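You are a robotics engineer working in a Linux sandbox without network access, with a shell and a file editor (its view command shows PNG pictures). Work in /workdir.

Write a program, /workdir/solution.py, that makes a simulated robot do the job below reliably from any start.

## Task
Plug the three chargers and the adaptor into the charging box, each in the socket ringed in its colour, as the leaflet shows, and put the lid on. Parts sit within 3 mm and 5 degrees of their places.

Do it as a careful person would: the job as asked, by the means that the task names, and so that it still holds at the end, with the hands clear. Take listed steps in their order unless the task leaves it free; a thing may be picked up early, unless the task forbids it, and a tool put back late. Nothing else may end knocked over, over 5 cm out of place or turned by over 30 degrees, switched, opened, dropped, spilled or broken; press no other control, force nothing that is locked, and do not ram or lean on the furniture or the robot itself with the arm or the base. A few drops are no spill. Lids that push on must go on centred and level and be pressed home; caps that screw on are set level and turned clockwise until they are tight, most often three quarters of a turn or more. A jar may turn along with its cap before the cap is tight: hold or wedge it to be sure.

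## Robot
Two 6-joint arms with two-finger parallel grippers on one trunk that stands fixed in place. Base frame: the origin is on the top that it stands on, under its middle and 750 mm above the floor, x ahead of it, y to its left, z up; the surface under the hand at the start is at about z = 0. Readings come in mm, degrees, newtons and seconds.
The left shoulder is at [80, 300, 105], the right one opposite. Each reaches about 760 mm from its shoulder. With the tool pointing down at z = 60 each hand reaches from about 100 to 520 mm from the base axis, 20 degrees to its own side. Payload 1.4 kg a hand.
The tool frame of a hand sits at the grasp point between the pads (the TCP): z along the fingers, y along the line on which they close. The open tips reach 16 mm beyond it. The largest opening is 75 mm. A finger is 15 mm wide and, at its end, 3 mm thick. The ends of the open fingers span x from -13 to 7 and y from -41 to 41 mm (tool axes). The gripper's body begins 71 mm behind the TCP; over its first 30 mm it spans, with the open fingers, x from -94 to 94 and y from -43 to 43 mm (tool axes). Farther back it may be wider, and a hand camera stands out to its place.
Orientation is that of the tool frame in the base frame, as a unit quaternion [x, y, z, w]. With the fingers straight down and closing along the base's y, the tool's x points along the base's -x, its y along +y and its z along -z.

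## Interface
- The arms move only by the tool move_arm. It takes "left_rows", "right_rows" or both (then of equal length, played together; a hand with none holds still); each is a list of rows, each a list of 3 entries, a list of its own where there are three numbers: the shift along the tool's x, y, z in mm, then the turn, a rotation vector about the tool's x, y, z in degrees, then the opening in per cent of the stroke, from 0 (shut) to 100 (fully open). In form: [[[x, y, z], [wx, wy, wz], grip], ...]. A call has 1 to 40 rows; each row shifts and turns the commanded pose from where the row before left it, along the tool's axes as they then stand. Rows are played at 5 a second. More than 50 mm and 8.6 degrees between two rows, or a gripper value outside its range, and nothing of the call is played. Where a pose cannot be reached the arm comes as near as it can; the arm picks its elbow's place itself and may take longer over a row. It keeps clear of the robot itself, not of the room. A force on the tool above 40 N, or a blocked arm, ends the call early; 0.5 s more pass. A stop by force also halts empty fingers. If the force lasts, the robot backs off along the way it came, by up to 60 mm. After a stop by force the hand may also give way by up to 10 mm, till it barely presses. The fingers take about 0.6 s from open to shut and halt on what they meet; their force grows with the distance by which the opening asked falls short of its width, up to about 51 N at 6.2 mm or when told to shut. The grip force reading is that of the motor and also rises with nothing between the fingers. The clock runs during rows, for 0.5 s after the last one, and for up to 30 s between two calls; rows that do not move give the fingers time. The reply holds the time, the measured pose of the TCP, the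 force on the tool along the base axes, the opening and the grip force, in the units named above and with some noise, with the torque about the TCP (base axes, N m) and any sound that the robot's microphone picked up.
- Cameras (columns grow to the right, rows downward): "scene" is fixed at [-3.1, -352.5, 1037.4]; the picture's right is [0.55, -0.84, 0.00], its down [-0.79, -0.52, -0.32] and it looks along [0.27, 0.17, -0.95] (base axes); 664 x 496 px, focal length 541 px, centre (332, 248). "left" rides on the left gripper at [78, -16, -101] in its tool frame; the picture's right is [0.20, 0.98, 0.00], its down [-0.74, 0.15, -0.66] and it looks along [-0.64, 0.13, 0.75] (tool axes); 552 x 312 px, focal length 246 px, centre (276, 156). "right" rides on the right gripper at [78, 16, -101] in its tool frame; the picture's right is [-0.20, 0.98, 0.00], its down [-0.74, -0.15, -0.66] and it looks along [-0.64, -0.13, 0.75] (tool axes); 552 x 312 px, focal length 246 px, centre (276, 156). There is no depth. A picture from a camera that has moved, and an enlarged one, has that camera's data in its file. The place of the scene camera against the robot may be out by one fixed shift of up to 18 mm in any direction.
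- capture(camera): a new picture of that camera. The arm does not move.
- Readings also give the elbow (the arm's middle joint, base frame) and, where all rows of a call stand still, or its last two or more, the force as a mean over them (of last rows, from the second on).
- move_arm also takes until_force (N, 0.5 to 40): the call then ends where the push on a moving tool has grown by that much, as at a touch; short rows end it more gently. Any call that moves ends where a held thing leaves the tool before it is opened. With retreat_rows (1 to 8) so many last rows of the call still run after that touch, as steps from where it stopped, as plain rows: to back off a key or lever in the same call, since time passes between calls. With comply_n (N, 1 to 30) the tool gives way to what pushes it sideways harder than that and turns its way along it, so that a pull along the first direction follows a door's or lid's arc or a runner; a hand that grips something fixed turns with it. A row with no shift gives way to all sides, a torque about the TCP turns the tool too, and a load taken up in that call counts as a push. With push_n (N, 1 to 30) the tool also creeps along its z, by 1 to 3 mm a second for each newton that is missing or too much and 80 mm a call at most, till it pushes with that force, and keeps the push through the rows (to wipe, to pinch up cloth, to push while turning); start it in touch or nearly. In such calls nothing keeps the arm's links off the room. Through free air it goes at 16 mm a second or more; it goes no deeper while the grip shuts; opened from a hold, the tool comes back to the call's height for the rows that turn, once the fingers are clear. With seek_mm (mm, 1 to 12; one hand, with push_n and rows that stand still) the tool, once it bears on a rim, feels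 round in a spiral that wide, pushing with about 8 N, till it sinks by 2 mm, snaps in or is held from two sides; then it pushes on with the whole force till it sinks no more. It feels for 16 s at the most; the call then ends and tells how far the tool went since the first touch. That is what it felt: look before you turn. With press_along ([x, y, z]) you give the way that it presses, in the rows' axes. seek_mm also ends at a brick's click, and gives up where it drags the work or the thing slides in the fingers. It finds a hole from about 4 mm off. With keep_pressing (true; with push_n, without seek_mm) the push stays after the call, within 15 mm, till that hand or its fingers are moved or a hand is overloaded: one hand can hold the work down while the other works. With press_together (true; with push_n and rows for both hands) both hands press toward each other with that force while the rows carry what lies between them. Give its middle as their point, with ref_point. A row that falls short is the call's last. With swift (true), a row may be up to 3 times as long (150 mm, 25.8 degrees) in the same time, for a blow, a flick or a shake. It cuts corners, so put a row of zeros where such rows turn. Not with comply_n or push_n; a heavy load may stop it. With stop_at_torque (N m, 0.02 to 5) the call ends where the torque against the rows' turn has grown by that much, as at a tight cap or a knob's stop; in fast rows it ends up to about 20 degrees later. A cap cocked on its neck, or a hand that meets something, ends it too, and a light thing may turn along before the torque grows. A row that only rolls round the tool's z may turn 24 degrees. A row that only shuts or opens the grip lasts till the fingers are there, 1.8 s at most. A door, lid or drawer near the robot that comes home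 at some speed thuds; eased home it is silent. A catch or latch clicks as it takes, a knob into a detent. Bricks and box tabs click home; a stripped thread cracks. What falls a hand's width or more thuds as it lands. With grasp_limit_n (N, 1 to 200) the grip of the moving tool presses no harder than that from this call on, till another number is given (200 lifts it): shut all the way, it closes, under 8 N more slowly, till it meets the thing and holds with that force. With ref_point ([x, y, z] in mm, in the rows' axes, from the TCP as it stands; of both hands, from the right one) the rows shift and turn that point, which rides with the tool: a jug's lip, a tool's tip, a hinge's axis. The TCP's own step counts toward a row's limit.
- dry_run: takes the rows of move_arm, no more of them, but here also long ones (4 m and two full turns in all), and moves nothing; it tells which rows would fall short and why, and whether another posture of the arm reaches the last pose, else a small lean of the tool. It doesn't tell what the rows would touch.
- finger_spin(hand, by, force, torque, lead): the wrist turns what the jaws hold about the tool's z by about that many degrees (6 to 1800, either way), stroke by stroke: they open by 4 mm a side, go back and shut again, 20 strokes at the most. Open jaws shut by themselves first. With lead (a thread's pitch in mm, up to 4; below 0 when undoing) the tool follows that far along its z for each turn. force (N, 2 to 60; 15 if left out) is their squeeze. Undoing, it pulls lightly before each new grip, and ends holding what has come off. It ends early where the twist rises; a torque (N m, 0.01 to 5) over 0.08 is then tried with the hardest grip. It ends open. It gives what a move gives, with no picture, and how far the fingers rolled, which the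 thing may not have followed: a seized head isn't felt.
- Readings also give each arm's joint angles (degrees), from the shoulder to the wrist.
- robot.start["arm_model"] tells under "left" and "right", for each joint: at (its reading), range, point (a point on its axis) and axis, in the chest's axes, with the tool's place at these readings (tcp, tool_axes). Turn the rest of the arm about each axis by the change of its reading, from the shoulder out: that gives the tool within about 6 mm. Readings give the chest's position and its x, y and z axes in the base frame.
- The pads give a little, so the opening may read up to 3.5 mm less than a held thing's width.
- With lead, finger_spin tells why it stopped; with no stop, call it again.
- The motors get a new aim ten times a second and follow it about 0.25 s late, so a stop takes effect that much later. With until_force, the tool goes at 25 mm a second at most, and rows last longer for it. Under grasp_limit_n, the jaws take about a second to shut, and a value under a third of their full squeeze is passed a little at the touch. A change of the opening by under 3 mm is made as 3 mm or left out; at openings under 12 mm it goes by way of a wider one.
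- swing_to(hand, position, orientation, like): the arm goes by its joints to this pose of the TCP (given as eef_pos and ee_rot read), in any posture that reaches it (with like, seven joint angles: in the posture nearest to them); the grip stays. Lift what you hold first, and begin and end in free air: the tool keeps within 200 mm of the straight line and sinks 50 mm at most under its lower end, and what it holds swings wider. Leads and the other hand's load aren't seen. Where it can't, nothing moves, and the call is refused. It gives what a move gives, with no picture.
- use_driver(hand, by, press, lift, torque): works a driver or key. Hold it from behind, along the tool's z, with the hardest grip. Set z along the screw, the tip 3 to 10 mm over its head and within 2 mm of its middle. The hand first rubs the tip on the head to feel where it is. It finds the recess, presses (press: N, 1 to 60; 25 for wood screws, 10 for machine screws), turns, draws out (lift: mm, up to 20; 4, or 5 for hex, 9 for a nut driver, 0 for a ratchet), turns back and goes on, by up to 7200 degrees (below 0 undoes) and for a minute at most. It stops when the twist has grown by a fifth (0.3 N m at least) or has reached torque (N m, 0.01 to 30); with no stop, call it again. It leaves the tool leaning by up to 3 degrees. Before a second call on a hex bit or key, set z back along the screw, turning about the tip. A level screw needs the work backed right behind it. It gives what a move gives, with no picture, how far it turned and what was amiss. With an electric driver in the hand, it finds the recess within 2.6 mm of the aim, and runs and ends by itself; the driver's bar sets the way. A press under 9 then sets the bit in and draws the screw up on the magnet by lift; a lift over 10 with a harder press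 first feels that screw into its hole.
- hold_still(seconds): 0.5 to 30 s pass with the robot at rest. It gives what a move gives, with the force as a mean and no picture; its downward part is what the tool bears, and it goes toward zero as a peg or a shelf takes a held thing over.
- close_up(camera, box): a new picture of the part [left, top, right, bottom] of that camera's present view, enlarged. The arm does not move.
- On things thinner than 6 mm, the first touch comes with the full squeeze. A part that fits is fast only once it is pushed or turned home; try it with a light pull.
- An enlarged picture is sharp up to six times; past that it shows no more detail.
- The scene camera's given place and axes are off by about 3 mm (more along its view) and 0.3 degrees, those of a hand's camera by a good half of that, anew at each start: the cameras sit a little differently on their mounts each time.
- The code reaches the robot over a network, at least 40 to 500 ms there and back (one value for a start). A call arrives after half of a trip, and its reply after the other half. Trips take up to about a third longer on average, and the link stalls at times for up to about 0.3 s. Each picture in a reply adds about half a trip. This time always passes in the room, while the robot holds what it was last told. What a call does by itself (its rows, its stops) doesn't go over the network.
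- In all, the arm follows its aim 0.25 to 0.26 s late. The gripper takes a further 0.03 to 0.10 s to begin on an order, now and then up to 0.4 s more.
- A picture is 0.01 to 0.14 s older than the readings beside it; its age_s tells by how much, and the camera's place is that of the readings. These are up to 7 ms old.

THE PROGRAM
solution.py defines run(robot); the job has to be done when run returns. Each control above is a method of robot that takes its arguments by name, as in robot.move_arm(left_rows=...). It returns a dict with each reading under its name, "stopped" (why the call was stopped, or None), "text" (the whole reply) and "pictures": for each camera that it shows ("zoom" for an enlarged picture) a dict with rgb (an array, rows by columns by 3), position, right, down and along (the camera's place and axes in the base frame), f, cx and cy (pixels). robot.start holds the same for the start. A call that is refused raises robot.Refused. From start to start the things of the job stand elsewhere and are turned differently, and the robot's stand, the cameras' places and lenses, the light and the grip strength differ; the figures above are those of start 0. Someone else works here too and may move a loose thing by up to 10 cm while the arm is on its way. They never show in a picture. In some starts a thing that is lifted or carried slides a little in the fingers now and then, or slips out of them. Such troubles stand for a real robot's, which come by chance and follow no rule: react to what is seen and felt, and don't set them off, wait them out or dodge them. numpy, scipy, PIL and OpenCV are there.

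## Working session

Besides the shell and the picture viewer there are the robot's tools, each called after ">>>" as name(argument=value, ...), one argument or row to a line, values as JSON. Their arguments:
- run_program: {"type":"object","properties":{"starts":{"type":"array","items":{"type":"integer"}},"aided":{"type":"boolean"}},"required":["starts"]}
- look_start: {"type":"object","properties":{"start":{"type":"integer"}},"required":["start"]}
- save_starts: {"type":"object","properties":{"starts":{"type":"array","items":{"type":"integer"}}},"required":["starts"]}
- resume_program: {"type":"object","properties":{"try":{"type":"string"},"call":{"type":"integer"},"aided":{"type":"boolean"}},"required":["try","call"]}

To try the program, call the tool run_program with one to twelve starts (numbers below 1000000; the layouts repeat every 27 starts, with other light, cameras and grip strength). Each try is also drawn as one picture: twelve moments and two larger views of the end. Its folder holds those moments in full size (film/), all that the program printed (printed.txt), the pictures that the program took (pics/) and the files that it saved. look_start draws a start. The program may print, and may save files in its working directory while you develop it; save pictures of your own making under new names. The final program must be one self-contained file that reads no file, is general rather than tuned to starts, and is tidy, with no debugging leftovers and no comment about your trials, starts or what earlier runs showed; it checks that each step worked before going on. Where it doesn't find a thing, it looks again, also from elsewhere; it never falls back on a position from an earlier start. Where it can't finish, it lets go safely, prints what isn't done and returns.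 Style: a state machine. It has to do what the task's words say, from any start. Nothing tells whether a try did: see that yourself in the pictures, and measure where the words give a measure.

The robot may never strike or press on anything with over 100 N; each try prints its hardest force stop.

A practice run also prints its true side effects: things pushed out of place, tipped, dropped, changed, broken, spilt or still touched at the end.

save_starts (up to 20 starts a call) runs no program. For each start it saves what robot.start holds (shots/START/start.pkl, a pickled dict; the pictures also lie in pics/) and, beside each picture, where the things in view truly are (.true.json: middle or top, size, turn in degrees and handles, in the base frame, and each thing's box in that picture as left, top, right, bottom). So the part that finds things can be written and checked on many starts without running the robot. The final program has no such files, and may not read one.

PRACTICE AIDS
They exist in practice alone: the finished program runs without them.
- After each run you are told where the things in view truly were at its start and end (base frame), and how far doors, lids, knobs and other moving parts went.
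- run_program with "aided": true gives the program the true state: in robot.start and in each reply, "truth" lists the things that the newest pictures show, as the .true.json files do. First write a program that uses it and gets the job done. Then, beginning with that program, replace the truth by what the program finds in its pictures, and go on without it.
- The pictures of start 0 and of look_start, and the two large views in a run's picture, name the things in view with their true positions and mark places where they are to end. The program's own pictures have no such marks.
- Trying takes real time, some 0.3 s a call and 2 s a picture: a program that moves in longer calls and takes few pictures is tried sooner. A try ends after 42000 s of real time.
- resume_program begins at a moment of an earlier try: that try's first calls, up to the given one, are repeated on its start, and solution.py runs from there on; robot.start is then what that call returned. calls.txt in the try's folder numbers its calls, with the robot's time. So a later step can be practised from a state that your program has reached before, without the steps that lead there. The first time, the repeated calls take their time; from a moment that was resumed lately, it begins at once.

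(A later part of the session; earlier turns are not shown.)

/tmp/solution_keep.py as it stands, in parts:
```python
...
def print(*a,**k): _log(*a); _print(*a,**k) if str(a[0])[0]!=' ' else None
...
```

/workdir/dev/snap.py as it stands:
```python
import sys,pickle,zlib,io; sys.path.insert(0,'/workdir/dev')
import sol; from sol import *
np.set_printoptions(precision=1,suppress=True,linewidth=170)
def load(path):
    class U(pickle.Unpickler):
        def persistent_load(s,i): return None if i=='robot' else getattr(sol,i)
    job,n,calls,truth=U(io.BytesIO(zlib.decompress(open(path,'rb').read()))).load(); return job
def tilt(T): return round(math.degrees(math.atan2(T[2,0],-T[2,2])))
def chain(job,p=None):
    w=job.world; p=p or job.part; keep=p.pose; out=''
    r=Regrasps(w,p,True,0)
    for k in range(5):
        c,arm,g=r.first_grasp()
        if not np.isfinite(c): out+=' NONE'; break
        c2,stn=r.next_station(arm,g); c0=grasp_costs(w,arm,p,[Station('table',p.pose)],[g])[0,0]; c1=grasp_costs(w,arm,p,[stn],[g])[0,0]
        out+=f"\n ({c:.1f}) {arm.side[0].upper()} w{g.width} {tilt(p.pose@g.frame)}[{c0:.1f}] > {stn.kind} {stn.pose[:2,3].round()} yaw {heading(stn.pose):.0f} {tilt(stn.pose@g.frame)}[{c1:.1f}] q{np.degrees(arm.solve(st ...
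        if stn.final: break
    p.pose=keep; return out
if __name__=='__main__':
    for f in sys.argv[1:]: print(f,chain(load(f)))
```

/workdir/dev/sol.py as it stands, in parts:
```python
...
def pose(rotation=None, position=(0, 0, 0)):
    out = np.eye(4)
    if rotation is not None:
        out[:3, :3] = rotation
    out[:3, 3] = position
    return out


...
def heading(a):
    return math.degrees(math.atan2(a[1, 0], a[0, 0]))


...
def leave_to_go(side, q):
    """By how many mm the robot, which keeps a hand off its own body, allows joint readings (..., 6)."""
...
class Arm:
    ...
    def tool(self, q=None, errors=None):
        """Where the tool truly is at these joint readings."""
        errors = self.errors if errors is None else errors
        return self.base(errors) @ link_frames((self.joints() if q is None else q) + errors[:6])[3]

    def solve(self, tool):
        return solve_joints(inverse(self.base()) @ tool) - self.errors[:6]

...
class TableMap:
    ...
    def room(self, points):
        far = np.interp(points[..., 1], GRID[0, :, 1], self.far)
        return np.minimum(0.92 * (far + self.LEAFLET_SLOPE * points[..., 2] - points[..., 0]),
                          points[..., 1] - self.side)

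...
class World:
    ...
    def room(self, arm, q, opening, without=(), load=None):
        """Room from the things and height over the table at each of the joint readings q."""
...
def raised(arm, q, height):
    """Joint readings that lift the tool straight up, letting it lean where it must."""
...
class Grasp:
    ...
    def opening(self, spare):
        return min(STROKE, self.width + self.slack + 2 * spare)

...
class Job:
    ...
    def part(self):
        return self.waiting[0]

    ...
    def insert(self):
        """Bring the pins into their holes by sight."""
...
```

```bash
cd /workdir; grep -n "==\|!!" runs/037_start8/log.txt | sed -n '26,46p' | cut -c1-150; cd dev; cat > /tmp/w2.py <<'EOF'
import sys,glob; sys.path.insert(0,'/workdir/dev')
from snap import *
def truth(path):
    class U(pickle.Unpickler):
        def persistent_load(s,i): return None if i=='robot' else getattr(sol,i)
    return U(io.BytesIO(zlib.decompress(open(path,'rb').read()))).load()
S=sorted(glob.glob('/workdir/runs/037_start8/snap_*.bin'),key=lambda p:int(p.split('snap_')[1].split('_')[0]))
for s in S:
    n=int(s.split('snap_')[1].split('_')[0])
    if 225<n<266 or n>386:
        j,_,_,t=truth(s); print(s.split('/')[-1],t['charging box']['centre'],t['charging box'].get('yaw'),j.world.box.pose[:3,3],round(heading(j.world.box.pose),1),t['pink charger']['centre'])
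j=truth([s for s in S if '244_take' in s][0])[0]; a=j.arm; g=j.grasp; T=j.part.pose@g.frame; q=a.solve(T)
print(g.cost,g.slack,T[:3],j.world.room(a,q,g.opening(4.5),[j.part]),leave_to_go('right',q))
for qq in raised(a,q,200): print(np.degrees(qq).round(),a.tool(qq)[:3,3].round(),j.world.room(a,qq,g.opening(4.5),[j.part])[0],leave_to_go('right',qq).round())
EOF
python3 /tmp/w2.py; sed -n 245,262p ../runs/037_start8/calls.txt | cut -c1-200
```

```text
113:[140] == choose  t=278 real=278
114:[141] == take black right w40 tilt -49 q[-28.  13.  37.  -5.  19. -19.] t=278 real=281
121:[151] == bring  t=299 real=295
122:[152] == set_down holder [ 317. -357.   26.] tilt 41 q[-38.  27.  18.  73.  30.  44.] t=299 real=298
128:[163] == choose  t=324 real=322
129:[163] == inspect  t=324 real=323
132:[167] == choose  t=330 real=329
133:[168] == take black right w40 tilt -16 q[-12.  -1.  31.  56. -16.  79.] t=330 real=332
140:[179] == bring  t=351 real=345
141:[180] == insert socket [271. -81.  36.] tilt -14 q[ 46.   5.  23.  51. -10.  45.] t=351 real=347
158:[197] == push_home  t=380 real=380
161:[205] == check_plug  t=397 real=397
163:[206] == next_part  t=397 real=398
164:[206] == choose  t=397 real=398
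165:[206] == inspect  t=397 real=415
180:[223] == choose  t=459 real=459
181:[223] == inspect  t=459 real=473
183:[227] == choose  t=489 real=491
184:[227] == inspect  t=489 real=507
186:[231] == choose  t=518 real=524
187:[231] == inspect  t=518 real=538
snap_227_inspect.bin [270.0, -120.0, 41.0] -90.0 [ 272.1 -117.8    0.9] -0.2 [146.0, -245.0, 14.0]
snap_227_choose.bin [270.0, -120.0, 41.0] -90.0 [ 272.1 -117.8    0.9] -0.2 [146.0, -245.0, 14.0]
snap_231_inspect.bin [270.0, -120.0, 41.0] -90.0 [ 272.1 -117.8    0.9] -0.2 [146.0, -245.0, 14.0]
snap_231_choose.bin [270.0, -120.0, 41.0] -90.0 [ 272.1 -117.8    0.9] -0.2 [146.0, -245.0, 14.0]
snap_235_inspect.bin [270.0, -120.0, 41.0] -90.0 [ 272.1 -117.8    0.9] -0.2 [146.0, -245.0, 14.0]
snap_235_choose.bin [270.0, -120.0, 41.0] -90.0 [ 272.1 -117.8    0.9] -0.2 [146.0, -245.0, 14.0]
snap_239_inspect.bin [270.0, -120.0, 41.0] -90.0 [ 272.1 -117.8    0.9] -0.2 [146.0, -245.0, 14.0]
snap_239_choose.bin [270.0, -120.0, 41.0] -90.0 [ 272.1 -117.8    0.9] -0.2 [146.0, -245.0, 14.0]
snap_243_choose.bin [270.0, -120.0, 41.0] -90.0 [ 272.1 -117.8    0.9] -0.2 [146.0, -245.0, 14.0]
snap_244_take.bin [270.0, -120.0, 41.0] -90.0 [ 272.1 -117.8    0.9] -0.2 [146.0, -245.0, 14.0]
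snap_252_bring.bin [270.0, -120.0, 41.0] -90.0 [ 272.1 -117.8    0.9] -0.2 [144.0, -249.0, 47.0]
snap_253_set_down.bin [270.0, -120.0, 41.0] -90.0 [ 272.1 -117.8    0.9] -0.2 [144.0, -248.0, 47.0]
snap_260_withdraw.bin [289.0, -123.0, 41.0] -81.0 [ 272.1 -117.8    0.9] -0.2 [311.0, -453.0, 19.0]
snap_264_choose.bin [289.0, -123.0, 41.0] -81.0 [ 272.1 -117.8    0.9] -0.2 [312.0, -455.0, 98.0]
snap_264_bring.bin [289.0, -123.0, 41.0] -81.0 [ 272.1 -117.8    0.9] -0.2 [312.0, -455.0, 98.0]
snap_265_set_down.bin [289.0, -123.0, 41.0] -81.0 [ 272.1 -117.8    0.9] -0.2 [312.0, -456.0, 98.0]
snap_387_lay_down.bin [289.0, -123.0, 41.0] -81.0 [ 272.1 -117.8    0.9] -0.2 [148.0, -250.0, 41.0]
snap_391_finish.bin [289.0, -123.0, 41.0] -81.0 [ 272.1 -117.8    0.9] -0.2 [148.0, -250.0, 14.0]
snap_392_report.bin [289.0, -123.0, 41.0] -81.0 [ 272.1 -117.8    0.9] -0.2 [148.0, -250.0, 14.0]
3.0 12.0 [[   0.7   -0.7   -0.3  155.5]
 [  -0.7   -0.7   -0.2 -247. ]
 [  -0.1    0.4   -0.9   29.3]] (array([1.3]), array([2.6])) 1.260664405703011
[ 47. -13.  52.  71.   4. -89.] [ 156. -247.   29.] [1.3] 1.0
[ 47. -15.  49.  75.   4. -89.] [ 156. -247.   44.] [3.4] 3.0
[ 47. -16.  46.  79.   4. -89.] [ 156. -247.   59.] [5.8] 6.0
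[ 47. -14.  42.  84.   4. -89.] [ 156. -247.   74.] [2.6] 3.0
245 623.4 s move_arm
246 626.5 s move_arm
247 626.9 s close_up
248 628.9 s move_arm
249 630.8 s move_arm
250 631.3 s close_up
251 633.3 s move_arm
252 635.4 s move_arm
253 638.1 s dry_run
254 647.6 s move_arm
255 648.7 s move_arm
256 650.1 s move_arm
257 651.5 s move_arm
258 652.8 s move_arm
259 654.2 s move_arm
260 657.3 s move_arm
261 659.2 s move_arm
262 660.6 s move_arm
```

```bash
cd /workdir && wc -l src/*.py && ls runs | tail -5
```

```text
   169 src/10_geometry.py
   121 src/30_kinematics.py
    98 src/35_things.py
   188 src/40_arm.py
   304 src/50_vision.py
   272 src/55_eyes.py
   350 src/60_planning.py
   596 src/70_job.py
  2098 total
037_start16
037_start2
037_start26
037_start8
037_start9
```

```bash
cd /workdir && cat src/00*.py src/10_geometry.py src/30_kinematics.py src/35_things.py
```

```text
"""Plug three chargers and an adaptor into the charging box and put the lid on.

A lying plug cannot be pushed into a socket with the grasp that lifts it, so it
is stood in the slot of the charger holder and taken again from above.  The
joint readings are too coarse for the pin holes: every grasp and insertion is
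aimed by fitting the things' edges in the hand camera's pictures.

Lengths are in mm, poses are 4 x 4 matrices in the base frame.
"""
import itertools
import math
import re

import cv2
import numpy as np
from scipy import ndimage
from scipy.optimize import least_squares
from scipy.spatial import ConvexHull
from scipy.spatial.transform import Rotation


class Setback(Exception):
    """A step did not work out; the state machine decides what comes next."""


# ---------------------------------------------------------------- geometry

def pose(rotation=None, position=(0, 0, 0)):
    out = np.eye(4)
    if rotation is not None:
        out[:3, :3] = rotation
    out[:3, 3] = position
    return out


def shift(x=0.0, y=0.0, z=0.0):
    return pose(None, (x, y, z))


def spin(axis, radians):
    """Turns about coordinate axis 0, 1 or 2, for one angle or an array of them."""
    radians = np.asarray(radians, float)
    out = np.tile(np.eye(4), radians.shape + (1, 1))
    i, j = (axis + 1) % 3, (axis + 2) % 3
    out[..., i, i] = out[..., j, j] = np.cos(radians)
    out[..., j, i] = np.sin(radians)
    out[..., i, j] = -np.sin(radians)
    return out


def turn(axis, degrees):
    return spin("xyz".index(axis), np.radians(degrees))


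def inverse(a):
    return np.linalg.inv(a)


def carry(a, points):
    """Points (n, 3) moved by one pose or by a stack of poses."""
    moved = np.asarray(points, float) @ np.swapaxes(a[..., :3, :3], -1, -2)
    return moved + (a[:3, 3] if a.ndim == 2 else a[..., None, :3, 3])


def unit(v):
    v = np.asarray(v, float)
    return v / np.maximum(np.linalg.norm(v, axis=-1, keepdims=True), 1e-9)


def nudged(a, step):
    """The pose shifted by step[:3] and turned about its origin by step[3:]."""
    return pose(cv2.Rodrigues(np.asarray(step[3:], float))[0] @ a[:3, :3], a[:3, 3] + step[:3])


def offset(a, b):
    """The step for which nudged(a, step) is b."""
    return np.r_[b[:3, 3] - a[:3, 3], Rotation.from_matrix(b[:3, :3] @ a[:3, :3].T).as_rotvec()]


def gap(a, b):
    """Distance and angle (degrees) between two poses."""
    step = offset(a, b)
    return np.linalg.norm(step[:3]), math.degrees(np.linalg.norm(step[3:]))


def heading(a):
    return math.degrees(math.atan2(a[1, 0], a[0, 0]))


def standing(x, y, yaw=0.0, z=0.0):
    return shift(x, y, z) @ turn("z", yaw)


def covered(planes, eye, points, skin):
    """Which points a convex body (rows of normal and offset, shrunk by skin) hides from the eye."""
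    rate = (points - eye) @ planes[:, :3].T
    at = -(planes[:, :3] @ eye + planes[:, 3] + skin) / np.where(np.abs(rate) < 1e-9, 1e-9, rate)
    enter, leave = np.where(rate < 0, at, -np.inf).max(1), np.where(rate >= 0, at, np.inf).min(1)
    return (enter < leave) & (enter < 1) & (leave > 0)


class Block:
    """A cuboid with rounded edges; paint names its colour."""

    def __init__(self, low, high, radius=0.0, paint=None, frame=None):
        low, high = np.array(low, float), np.array(high, float)
        self.half = (high - low) / 2
        self.radius, self.paint = radius, paint
        self.frame = (np.eye(4) if frame is None else frame) @ pose(None, (low + high) / 2)

    def at(self, frame):
        return Block(-self.half, self.half, self.radius, self.paint, frame @ self.frame)

    def corners(self):
        return carry(self.frame, self.half * list(itertools.product((-1, 1), repeat=3)))

    def distance(self, points):
        over = np.abs((points - self.frame[:3, 3]) @ self.frame[:3, :3]) - self.half + self.radius
        return np.linalg.norm(np.maximum(over, 0), axis=-1) + np.minimum(over.max(-1), 0) - self.radius

    def hides(self, eye, points, skin):
        normals = np.vstack([self.frame[:3, :3].T, -self.frame[:3, :3].T])
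        planes = np.c_[normals, -normals @ self.frame[:3, 3] - np.tile(self.half, 2)]
        return covered(planes, eye, points, skin)

    def edges(self, eye, spacing):
        """Rows of point, direction, outward normal and weight along the edges that face the eye."""
        eye, core = carry(inverse(self.frame), eye), self.half - self.radius
        rows = [np.empty((0, 10))]
        for axis, a, b in itertools.product(range(3), (-1, 1), (-1, 1)):
            pair, signs = [(axis + 1) % 3, (axis + 2) % 3], np.array([a, b])
            ray = signs * core[pair] - eye[pair]
            facing = signs * ray < 0
            length = core[axis] - 0.7
            if length < 1 or not facing.any() or (facing.all() and not core[pair].any()):
                continue
            outward = unit(signs if facing.all() else (-ray[1], ray[0]))
            outward = outward * np.sign(outward @ signs)
            edge = np.zeros((int(math.sqrt(60 * length) / spacing) + 2, 10))
            edge[:, axis], edge[:, 3 + axis] = np.linspace(-length, length, len(edge)), 1
            edge[:, pair], edge[:, 6 + np.array(pair)] = signs * core[pair] + self.radius * outward, outward
            edge[:, 9] = 0.4 if facing.all() else 1.0
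            rows.append(edge)
        rows, axes = np.vstack(rows), self.frame[:3, :3].T
        return np.c_[carry(self.frame, rows[:, :3]), rows[:, 3:6] @ axes, rows[:, 6:9] @ axes, rows[:, 9]]

    def patches(self, eye, spacing):
        """Points spread over the faces that look toward the eye."""
        eye, inner = carry(inverse(self.frame), eye), np.maximum(self.half - 3, 0)
        points = [np.empty((0, 3))]
        for axis in np.flatnonzero(np.abs(eye) - self.half > 0.25 * np.linalg.norm(eye)):
            ticks = [np.linspace(-h, h, int(2 * h / spacing) + 2) for h in inner]
            ticks[axis] = [math.copysign(self.half[axis], eye[axis])]
            points.append(list(itertools.product(*ticks)))
        return carry(self.frame, np.vstack(points))


class Post(Block):
    """An upright cylinder."""

    def __init__(self, foot, radius, height):
        super().__init__((-radius, -radius, 0), (radius, radius, height), frame=foot)

    def distance(self, points):
        local = points - self.frame[:3, 3]
        over = np.stack([np.hypot(local[..., 0], local[..., 1]), np.abs(local[..., 2])], -1) - self.half[1:]
        return np.linalg.norm(np.maximum(over, 0), axis=-1) + np.minimum(over.max(-1), 0)


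# ---------------------------------------------------------------- an arm's shape

BASES = {"left": np.array([60.0, 300.0, 0.0]), "right": np.array([60.0, -300.0, 0.0])}
SHOULDER, UPPER_ARM, FOREARM, WRIST = (20.0, 105.0), 264.0, (245.0, 60.0), 74.0
FLANGE = turn("y", 90) @ shift(44.0, 0, 166.3)
JOINT_LIMITS = np.radians([[-140, 140], [-80, 110], [-66, 85], [-88, 88], [-72, 72], [-118, 118]])
STIFFNESS = np.array([80, 80, 80, 10, 10, 10]) * 1e3  # of the joints, N mm a radian
STROKE = 75.0
FINGER_BACK = ([-75, -56, -50, -32, 16], [-96, -96, -75, -48, -6])  # tool z, x of the slanted edge
FINGER_THICKNESS = ([-75, -52, -12, 16], [21, 21, 7, 3])
FINGER_FRONT, FINGER_TIP = 7.0, 16.0


def camera_mount(side):
    s = 1 if side == "right" else -1
    axes = [[-0.203 * s, 0.9792, 0], [-0.7385, -0.153 * s, -0.6567], [-0.643, -0.1333 * s, 0.7542]]
    return pose(Rotation.from_matrix(np.array(axes).T).as_matrix(), (77.8, 16.05 * s, -101.35))


def link_frames(q):
    """Frames of upper arm, forearm, wrist and tool over the arm's base, for joints (..., 6)."""
    q = np.moveaxis(np.asarray(q, float), -1, 0)
    upper = spin(2, q[0]) @ shift(SHOULDER[0], 0, SHOULDER[1]) @ spin(1, q[1])
    fore = upper @ shift(z=UPPER_ARM) @ spin(1, q[2])
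    wrist = fore @ shift(FOREARM[0], 0, FOREARM[1]) @ spin(1, q[3])
    return upper, fore, wrist, wrist @ shift(WRIST) @ spin(2, q[4]) @ spin(0, q[5]) @ FLANGE


def solve_joints(tool):
    """Joints for tool poses (..., 4, 4) over the arm's base; NaN beyond its length."""
    hub = tool @ inverse(FLANGE)
    yaw = np.arctan2(hub[..., 1, 3], hub[..., 0, 3])
    hub = spin(2, -yaw) @ hub
    pitch = np.arctan2(-hub[..., 2, 0], hub[..., 0, 0])
    out = hub[..., 0, 3] - SHOULDER[0] - WRIST * np.cos(pitch)
    up = hub[..., 2, 3] - SHOULDER[1] + WRIST * np.sin(pitch)
    span = np.hypot(out, up)
    cosine = (UPPER_ARM ** 2 + span ** 2 - math.hypot(*FOREARM) ** 2) / (2 * UPPER_ARM * span)
    lean = np.arctan2(out, up) - np.arccos(np.where(np.abs(cosine) <= 1, cosine, np.nan))
    slope = np.arctan2(UPPER_ARM * np.cos(lean) - up, out - UPPER_ARM * np.sin(lean))
    slope = slope + math.atan2(FOREARM[1], FOREARM[0])
    return np.stack([yaw, lean, slope - lean, pitch - slope,
                     np.arcsin(np.clip(hub[..., 1, 0], -1, 1)),
                     np.arctan2(-hub[..., 1, 2], hub[..., 1, 1])], -1)


def joint_margin(q):
    """Degrees to the nearest joint limit; negative where the joints cannot be had."""
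    margin = np.minimum(q - JOINT_LIMITS[:, 0], JOINT_LIMITS[:, 1] - q).min(-1)
    return np.degrees(np.nan_to_num(margin, nan=-1.0))


def push_lead(q, point):
    """How far joints (..., 6) must be led for each newton that a point of the tool bears straight down.

    The joints are springs of unlike stiffness: a command that merely lies deeper would tip the tool.
    """
    nearby = np.asarray(q)[..., None, :] + 1e-4 * np.vstack([np.zeros(6), np.eye(6)])
    heights = link_frames(nearby)[3][..., 2, :] @ np.r_[point, 1]
    return (heights[..., :1] - heights[..., 1:]) / 1e-4 / STIFFNESS


def in_rows(corners):
    """A path of joint readings cut into rows, with a short rest at each corner."""
    rows = []
    for a, b in zip(corners[:-1], corners[1:]):
        tools = link_frames(np.linspace(a, b, 9))[3]
        distance, angle = np.max([gap(s, t) for s, t in zip(tools[:-1], tools[1:])], 0) * 8
        count = math.ceil(max(distance / 35, angle / 7.5, 1e-6))
        rows += list(np.linspace(a, b, count + 1)[1:]) + [b] * (count > 1)
    return np.array(rows + [corners[-1]])


def hand_balls(side, opening):
    """Balls (x, y, z, radius) that fill the hand, swollen by the doubt about its turn."""
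    balls = []
    for z in (14, 9, 3, -4, -12, -21, -31, -42, -54, -64):
        radius = np.interp(z, *FINGER_THICKNESS) / 2
        low, high = np.interp(z, *FINGER_BACK) + radius, FINGER_FRONT - radius
        for x in np.linspace(low, high, int((high - low) / (3 + radius)) + 2):
            balls += [(x, s * (opening / 2 + radius), z, radius) for s in (-1, 1)]
    balls += [(x, y, -80, 17) for x in np.linspace(-82, -7, 4) for y in (-30, -10, 10, 30)]
    balls += [(-44, 0, -110, 31), (-44, 0, -140, 31), (-44, 0, -170, 36), (-83, 0, -185, 38),
              (-86, 0, -104, 16)]
    lens = np.array([88, 18 if side == "right" else -18, -112])
    balls += [(*((1 - t) * np.array([-15, 0, -126]) + t * lens), 7) for t in np.linspace(0.15, 0.8, 6)]
    balls = np.array(balls + [(*lens, 17)], float)
    balls[:, 3] += 0.025 * np.linalg.norm(balls[:, :3], axis=1)
    return balls


LINK_BALLS = (np.array([(0, 0, z, 42) for z in np.linspace(40, UPPER_ARM, 6)]),
              np.array([(x, 0, FOREARM[1], 38) for x in np.linspace(45, FOREARM[0], 6)]),
              np.array([(40, 0, 20, 42)]))


def leave_to_go(side, q):
    """By how many mm the robot, which keeps a hand off its own body, allows joint readings (..., 6)."""
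    balls = [(x, s * y, z, radius) for s in (-1, 1)
             for x, y, z, radius in ((-8, 34, -19, 47), (-4, 51, -64, 43), (-55, 29, -63, 64))]
    balls = np.array(balls + [(83, 18 if side == "right" else -18, -118, 44)], float)
    upper, _, _, tool = link_frames(q)
    centres = carry(tool, balls[:, :3]) + BASES[side]
    body = [Block(base - (11, 79, 100), base + (11, 79, 54)) for base in BASES.values()] + [Post(np.eye(4), 10, 900)]
    distances = [block.distance(centres) for block in body]
    distances.append(Post(np.eye(4), 18.5, UPPER_ARM).distance(carry(inverse(upper) @ tool, balls[:, :3])))
    return (np.min(distances, 0) - balls[:, 3]).min(-1)


def finger_outlines(opening, margin=1.5):
    """Corner points of convex pieces that cover the fingers and the palm in a picture."""
    pieces = []
    for s in (-1, 1):
        for levels in ((FINGER_TIP + margin, -12), (-12, -32, -52, -75)):
            pieces.append(np.array([
                (x, s * (opening / 2 + y), z) for z in levels
                for x in (FINGER_FRONT + margin, np.interp(z, *FINGER_BACK) - margin)
                for y in (-margin, np.interp(z, *FINGER_THICKNESS) + margin)]))
    return pieces + [Block((-96, -60, -75), (FINGER_FRONT, 60, -62)).corners()]


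# ---------------------------------------------------------------- the things

PIN_LENGTH, PIN_SPACING, PIN_RADIUS = 19.0, 19.0, 2.0
BOX_HEIGHT, STRIP_TOP, RAIL_TOP = 82.0, 34.5, 27.0
RING_RADII, HOLE_RADIUS = (16.2, 21.0), 3.0
LID_LIP, LID_TOP, HANDLE_TOP, HANDLE_WIDTH = 6.0, 10.0, 35.0, 12.0
SOCKETS = {"blue": 88.0, "black": 36.0, "pink": -16.0, "grey": -68.0}  # in the leaflet's order


class Thing:
    """A rigid thing made of blocks; pose is None until it has been seen.

    Its marks are flat rings: (middle, inner radius, outer radius, paint).
    """

    def __init__(self, name, blocks, spacing, marks=()):
        self.name, self.blocks, self.spacing, self.marks = name, blocks, spacing, marks
        self.pose, self.last_pose, self.middle = None, None, np.zeros(3)
        self.not_at = []  # places where something else was taken for it

    def centre(self):
        return carry(self.pose, self.middle)

    def corners(self, at=None):
        return np.vstack([block.corners() for block in self.solids(at)])

    def solids(self, at=None):
        return [block.at(self.pose if at is None else at) for block in self.blocks]

    def surface(self, spacing=9.0):
        """Points along the blocks' edges, to test the thing when it is carried."""
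        points = []
        for block in self.blocks:
            ticks = [np.linspace(-h, h, max(2, int(2 * h / spacing) + 1)) for h in block.half]
            grid = np.array(list(itertools.product(*ticks)))
            points.append(carry(block.frame, grid[(np.abs(grid) >= block.half - 1e-6).sum(1) >= 2]))
        return np.vstack(points)


class Plug(Thing):
    """Origin between the pins' roots, x along the pair of pins, pins along -z."""

    def __init__(self, name, width, depth, height, overhang=0.0):
        size, middle = np.array([width, depth, height]), np.array([-overhang, 0, height / 2])
        pins = [Block((x - PIN_RADIUS, -PIN_RADIUS, -PIN_LENGTH), (x + PIN_RADIUS, PIN_RADIUS, 0), PIN_RADIUS)
                for x in (-PIN_SPACING / 2, PIN_SPACING / 2)]
        super().__init__(name, [Block(middle - size / 2, middle + size / 2, 3.0, name)] + pins, 2.0)
        self.size, self.middle, self.symmetric = size, middle, overhang == 0
        self.end_for_end = shift(-2 * overhang) @ turn("z", 180)  # leaves its body as it is
        self.trust = 0.0  # in which end has the pins

    def resting(self, face, x, y, yaw, floor=0.0):
        """Its pose with a face of LIES on a level floor and its body's middle over x, y."""
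        turned = turn("z", yaw) @ LIES[face]
        height = floor + np.abs(turned[2, :3]) @ self.size / 2
        return shift(x, y, height) @ turned @ pose(None, -self.middle)

    def face(self):
        return max(LIES, key=lambda name: LIES[name][2, :3] @ self.pose[2, :3])


LIES = {"back": turn("x", 90), "front": turn("x", -90), "left": turn("y", -90),
        "right": turn("y", 90), "top": turn("x", 180), "bottom": np.eye(4)}


def make_plugs():
    return [Plug("blue", 34, 26, 34), Plug("black", 40, 34, 42),
            Plug("pink", 36, 28, 38), Plug("grey", 66, 40, 36, overhang=16.0)]


def make_box():
    """Origin under its middle, y along the row of sockets toward the blue one."""
    walls = [Block((x, -130, 0), (x + 3, 130, BOX_HEIGHT), 0.5) for x in (-55, 52)]
    walls += [Block((-52, y, 0), (52, y + 3, BOX_HEIGHT), 0.5) for y in (-130, 127)]
    marks = [((0, y, STRIP_TOP), *RING_RADII, name) for name, y in SOCKETS.items()]
    marks += [((0, y + s * PIN_SPACING / 2, STRIP_TOP), 0, HOLE_RADIUS, None)
              for y in SOCKETS.values() for s in (-1, 1)]
    return Thing("box", walls + [Block((-25.5, -102, 0), (25.5, 118, STRIP_TOP), 1.0, "white")], 4.5, marks)


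def make_holder():
    """Origin under its middle, x along the slot."""
    rails = [Block((-140, y, 4), (140, y + 20, RAIL_TOP), 0.5, "brown") for y in (-24.25, 4.25)]
    return Thing("holder", rails + [Block((-140, -30, 0), (140, 30, 4), 0.5)], 3.5)


def make_lid():
    """Origin under its middle, x along its length."""
    return Thing("lid", [
        Block((-131, -56, LID_LIP), (131, 56, LID_TOP), 0.5, "pale"),
        Block((-45, -HANDLE_WIDTH / 2, LID_TOP), (45, HANDLE_WIDTH / 2, HANDLE_TOP), 2.0, "brown")], 3.0)


def make_feet():
    """The plates that the arms stand on."""
    return Thing("feet", [Block((x - 36, y - 100, 0), (x + 36, y + 100, 4), 0.5) for x, y, _ in BASES.values()], 3.0)

cat: 'src/00*.py': No such file or directory
```

```bash
cd /workdir && cat src/40_arm.py
```

```text
# ---------------------------------------------------------------- moving an arm

class Arm:
    """One arm: its calibrated kinematics, what it holds, and its moves."""

    # Doubt about the joints' zeros, the base's place and lean, and the camera's place.
    DOUBT = np.r_[np.radians([2.0] * 6), 10, 10, 4, np.radians([0.4, 0.4, 0.05]), 1.2, 1.2, 1.2]

    def __init__(self, link, side):
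        self.link, self.side = link, side
        self.errors, self.sightings = np.zeros(len(self.DOUBT)), []
        self.opening = STROKE
        self.held = None
        self.gripped = self.in_hand = None  # the held thing's pose as it was taken, and as last seen
        self.home = self.upright(50 if side == "left" else -20)
        self.aimed = self.joints()  # the command, as joint readings

    @staticmethod
    def upright(yaw):
        """Joint readings with the hand drawn in, high over the table."""
        return np.radians([yaw, -10, 8, 85, 0, 0])

    def reading(self, name):
        return self.link.readings[f"{self.side}_{name}"]

    def width(self):
        return float(self.reading("width"))

    def joints(self):
        read = pose(Rotation.from_quat(self.reading("ee_rot")).as_matrix(), self.reading("eef_pos"))
        return solve_joints(pose(None, -BASES[self.side]) @ read)

    def base(self, errors=None):
        return nudged(pose(None, BASES[self.side]), (self.errors if errors is None else errors)[6:12])

    def mount(self, errors=None):
        return pose(None, (self.errors if errors is None else errors)[12:]) @ camera_mount(self.side)

    def tool(self, q=None, errors=None):
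        """Where the tool truly is at these joint readings."""
        errors = self.errors if errors is None else errors
        return self.base(errors) @ link_frames((self.joints() if q is None else q) + errors[:6])[3]

    def solve(self, tool):
        return solve_joints(inverse(self.base()) @ tool) - self.errors[:6]

    def forget(self):
        self.errors, self.sightings = np.zeros(len(self.DOUBT)), []

    def calibrate(self, camera):
        """Refit the arm's errors, given where its camera truly is now."""
        self.sightings.append((self.joints(), camera))
        q = np.array([joints for joints, _ in self.sightings])
        seen = np.array([where for _, where in self.sightings])

        def misfit(scaled):
            errors = scaled * self.DOUBT
            tools, true = self.tool(q, errors), seen @ inverse(self.mount(errors))
            turns = Rotation.from_matrix(true[:, :3, :3] @ np.swapaxes(tools[:, :3, :3], 1, 2))
            misses = np.c_[(true - tools)[:, :3, 3] / 1.0, np.degrees(turns.as_rotvec()) / 0.3]
            return np.r_[(misses / (1 + misses ** 2 / 9) ** 0.25).ravel(), scaled]

        self.errors = least_squares(misfit, self.errors / self.DOUBT).x * self.DOUBT

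    def balls(self, q, opening):
        """Centres (n, m, 3) and radii (m) of the balls of hand and links; the links come last."""
        *links, tool = [self.base() @ frame for frame in link_frames(np.atleast_2d(q) + self.errors[:6])]
        parts = [(tool, hand_balls(self.side, opening))] + list(zip(links[::-1], LINK_BALLS[::-1]))
        return (np.concatenate([carry(frame, balls[:, :3]) for frame, balls in parts], 1),
                np.concatenate([balls[:, 3] for _, balls in parts]))

    def grip_value(self):
        return float(np.clip(100 * self.opening / STROKE, 0, 100))

    def rows(self, path):
        """A path of joint readings as steps of the tool from the present command."""
        tools = link_frames(np.vstack([self.aimed, path]))[3]
        steps = inverse(tools[:-1]) @ tools[1:]
        turns = np.degrees(Rotation.from_matrix(steps[:, :3, :3]).as_rotvec())
        return [[step[:3, 3].round(3).tolist(), twist.round(3).tolist(), self.grip_value()]
                for step, twist in zip(steps, turns)]

    def play(self, path, **options):
        """Command a path of joint readings, one row each; returns why it stopped early, or None."""
        rows = self.rows(path)
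        for first in range(0, len(rows), 40):
            stopped = self.link.move(self.side, rows[first:first + 40], **options)
            self.aimed = self.joints() if stopped else path[:first + 40][-1]
            if stopped:
                return stopped
        return None

    def go(self, path):
        """Move through free air along a path that begins where the arm is."""
        stopped = self.play(np.vstack([in_rows([self.aimed, self.joints()])[:-1], path]))
        self.aimed = self.joints()
        if stopped:
            raise Setback(f"the {self.side} arm was stopped on its way: {stopped}")

    def set_opening(self, opening):
        self.opening = min(opening, STROKE)
        self.play([self.aimed] * 3)

    def line(self, goal, pace=20.0, **options):
        """Move the command straight on by as much as the tool lacks of a pose, by pace mm a row."""
        distance, angle = gap(self.tool(), goal)
        count = math.ceil(max(distance / pace, angle / 6, 1))
        start, step = self.tool(self.aimed), offset(self.tool(), goal)
        path = self.solve(np.array([nudged(start, step * k / count) for k in range(1, count + 1)]))
        if joint_margin(path[-1]) < -4 or np.isnan(path).any():
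            raise Setback(f"the {self.side} arm cannot reach its aim")
        stopped = self.play(np.vstack([path, path[-1]]), **options)
        if gap(self.tool(self.aimed), self.tool())[0] > 16 and np.linalg.norm(self.reading("wrist_force")) < 4:
            self.aimed = self.joints()  # the robot has cut the command short
        return stopped

    def settle(self, goal, within=1.0, tries=4, pace=20.0):
        """Move to a pose and make up for the joints' friction, which is worst in height."""
        for _ in range(tries):
            miss = offset(self.tool(), goal)
            if np.linalg.norm(miss * (1, 1, 0.4, 40, 40, 60)) < within:
                break
            stopped = self.line(goal, pace)
            if stopped:
                raise Setback(f"the {self.side} arm was stopped: {stopped}")
        if gap(self.tool(), goal)[0] > 9:
            raise Setback(f"the {self.side} arm stays short of its aim")

    def margin(self, q):
        """How far joint readings lie inside what the arm can and may do, in degrees or mm."""
        return np.minimum(joint_margin(q), leave_to_go(self.side, np.nan_to_num(q)))

    def headroom(self, tool, most):
        """How far, up to `most`, the tool can rise straight from a pose."""
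        heights = np.linspace(most, min(most, 30), 10)
        fine = self.margin(self.solve(np.array([shift(z=height) @ tool for height in heights]))) > 0.5
        return heights[fine.argmax() if fine.any() else -1]

    def allows(self, goals):
        """Ask the robot to which of these joint readings it would go."""
        lead_in = np.linspace(self.aimed, goals[0], 7)[1:-1]
        return self.link.in_reach(self.side, self.rows(np.vstack([lead_in, goals])))[len(lead_in):]

    def steer(self, q, rows):
        """Move the command evenly to joint readings, whether or not the tool can follow."""
        rows = max(rows, len(in_rows([self.aimed, q])))
        return self.play(np.vstack([np.linspace(self.aimed, q, rows + 1)[1:], q, q]))

    def relax(self):
        """Take back what was commanded beyond where the tool has got to."""
        self.steer(self.joints(), 2)

    def push(self):
        """The force with which the tool bears down."""
        return float(self.reading("wrist_force")[2])


class Link:
    """The calls to the robot, its newest readings, and what it has heard."""

    def __init__(self, robot):
        self.robot, self.sounds = robot, ""
        self.readings = {name: value for name, value in robot.start.items() if name != "pictures"}

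    def move(self, side, rows, **options):
        try:
            reply = self.robot.move_arm(**{f"{side}_rows": rows}, **options)
        except self.robot.Refused as refusal:
            raise Setback(f"a move was refused: {refusal}") from None
        self.readings.update(reply)
        self.sounds += "".join(line for line in reply["text"].splitlines() if line.startswith("heard"))
        return reply["stopped"]

    def in_reach(self, side, rows):
        """For each row, whether the robot would get there."""
        try:
            short = re.search(r"short: row ([\d, ]+)", self.robot.dry_run(**{f"{side}_rows": rows})["text"])
        except self.robot.Refused as refusal:
            raise Setback(f"a dry run was refused: {refusal}") from None
        numbers = re.findall(r"\d+", short[1]) if short else []
        return np.array([str(k + 1) not in numbers for k in range(len(rows))])

    def picture(self, camera, box=None):
        if box is None:
            return self.robot.capture(camera=camera)["pictures"][camera]
        return self.robot.close_up(camera=camera, box=box)["pictures"]["zoom"]
```

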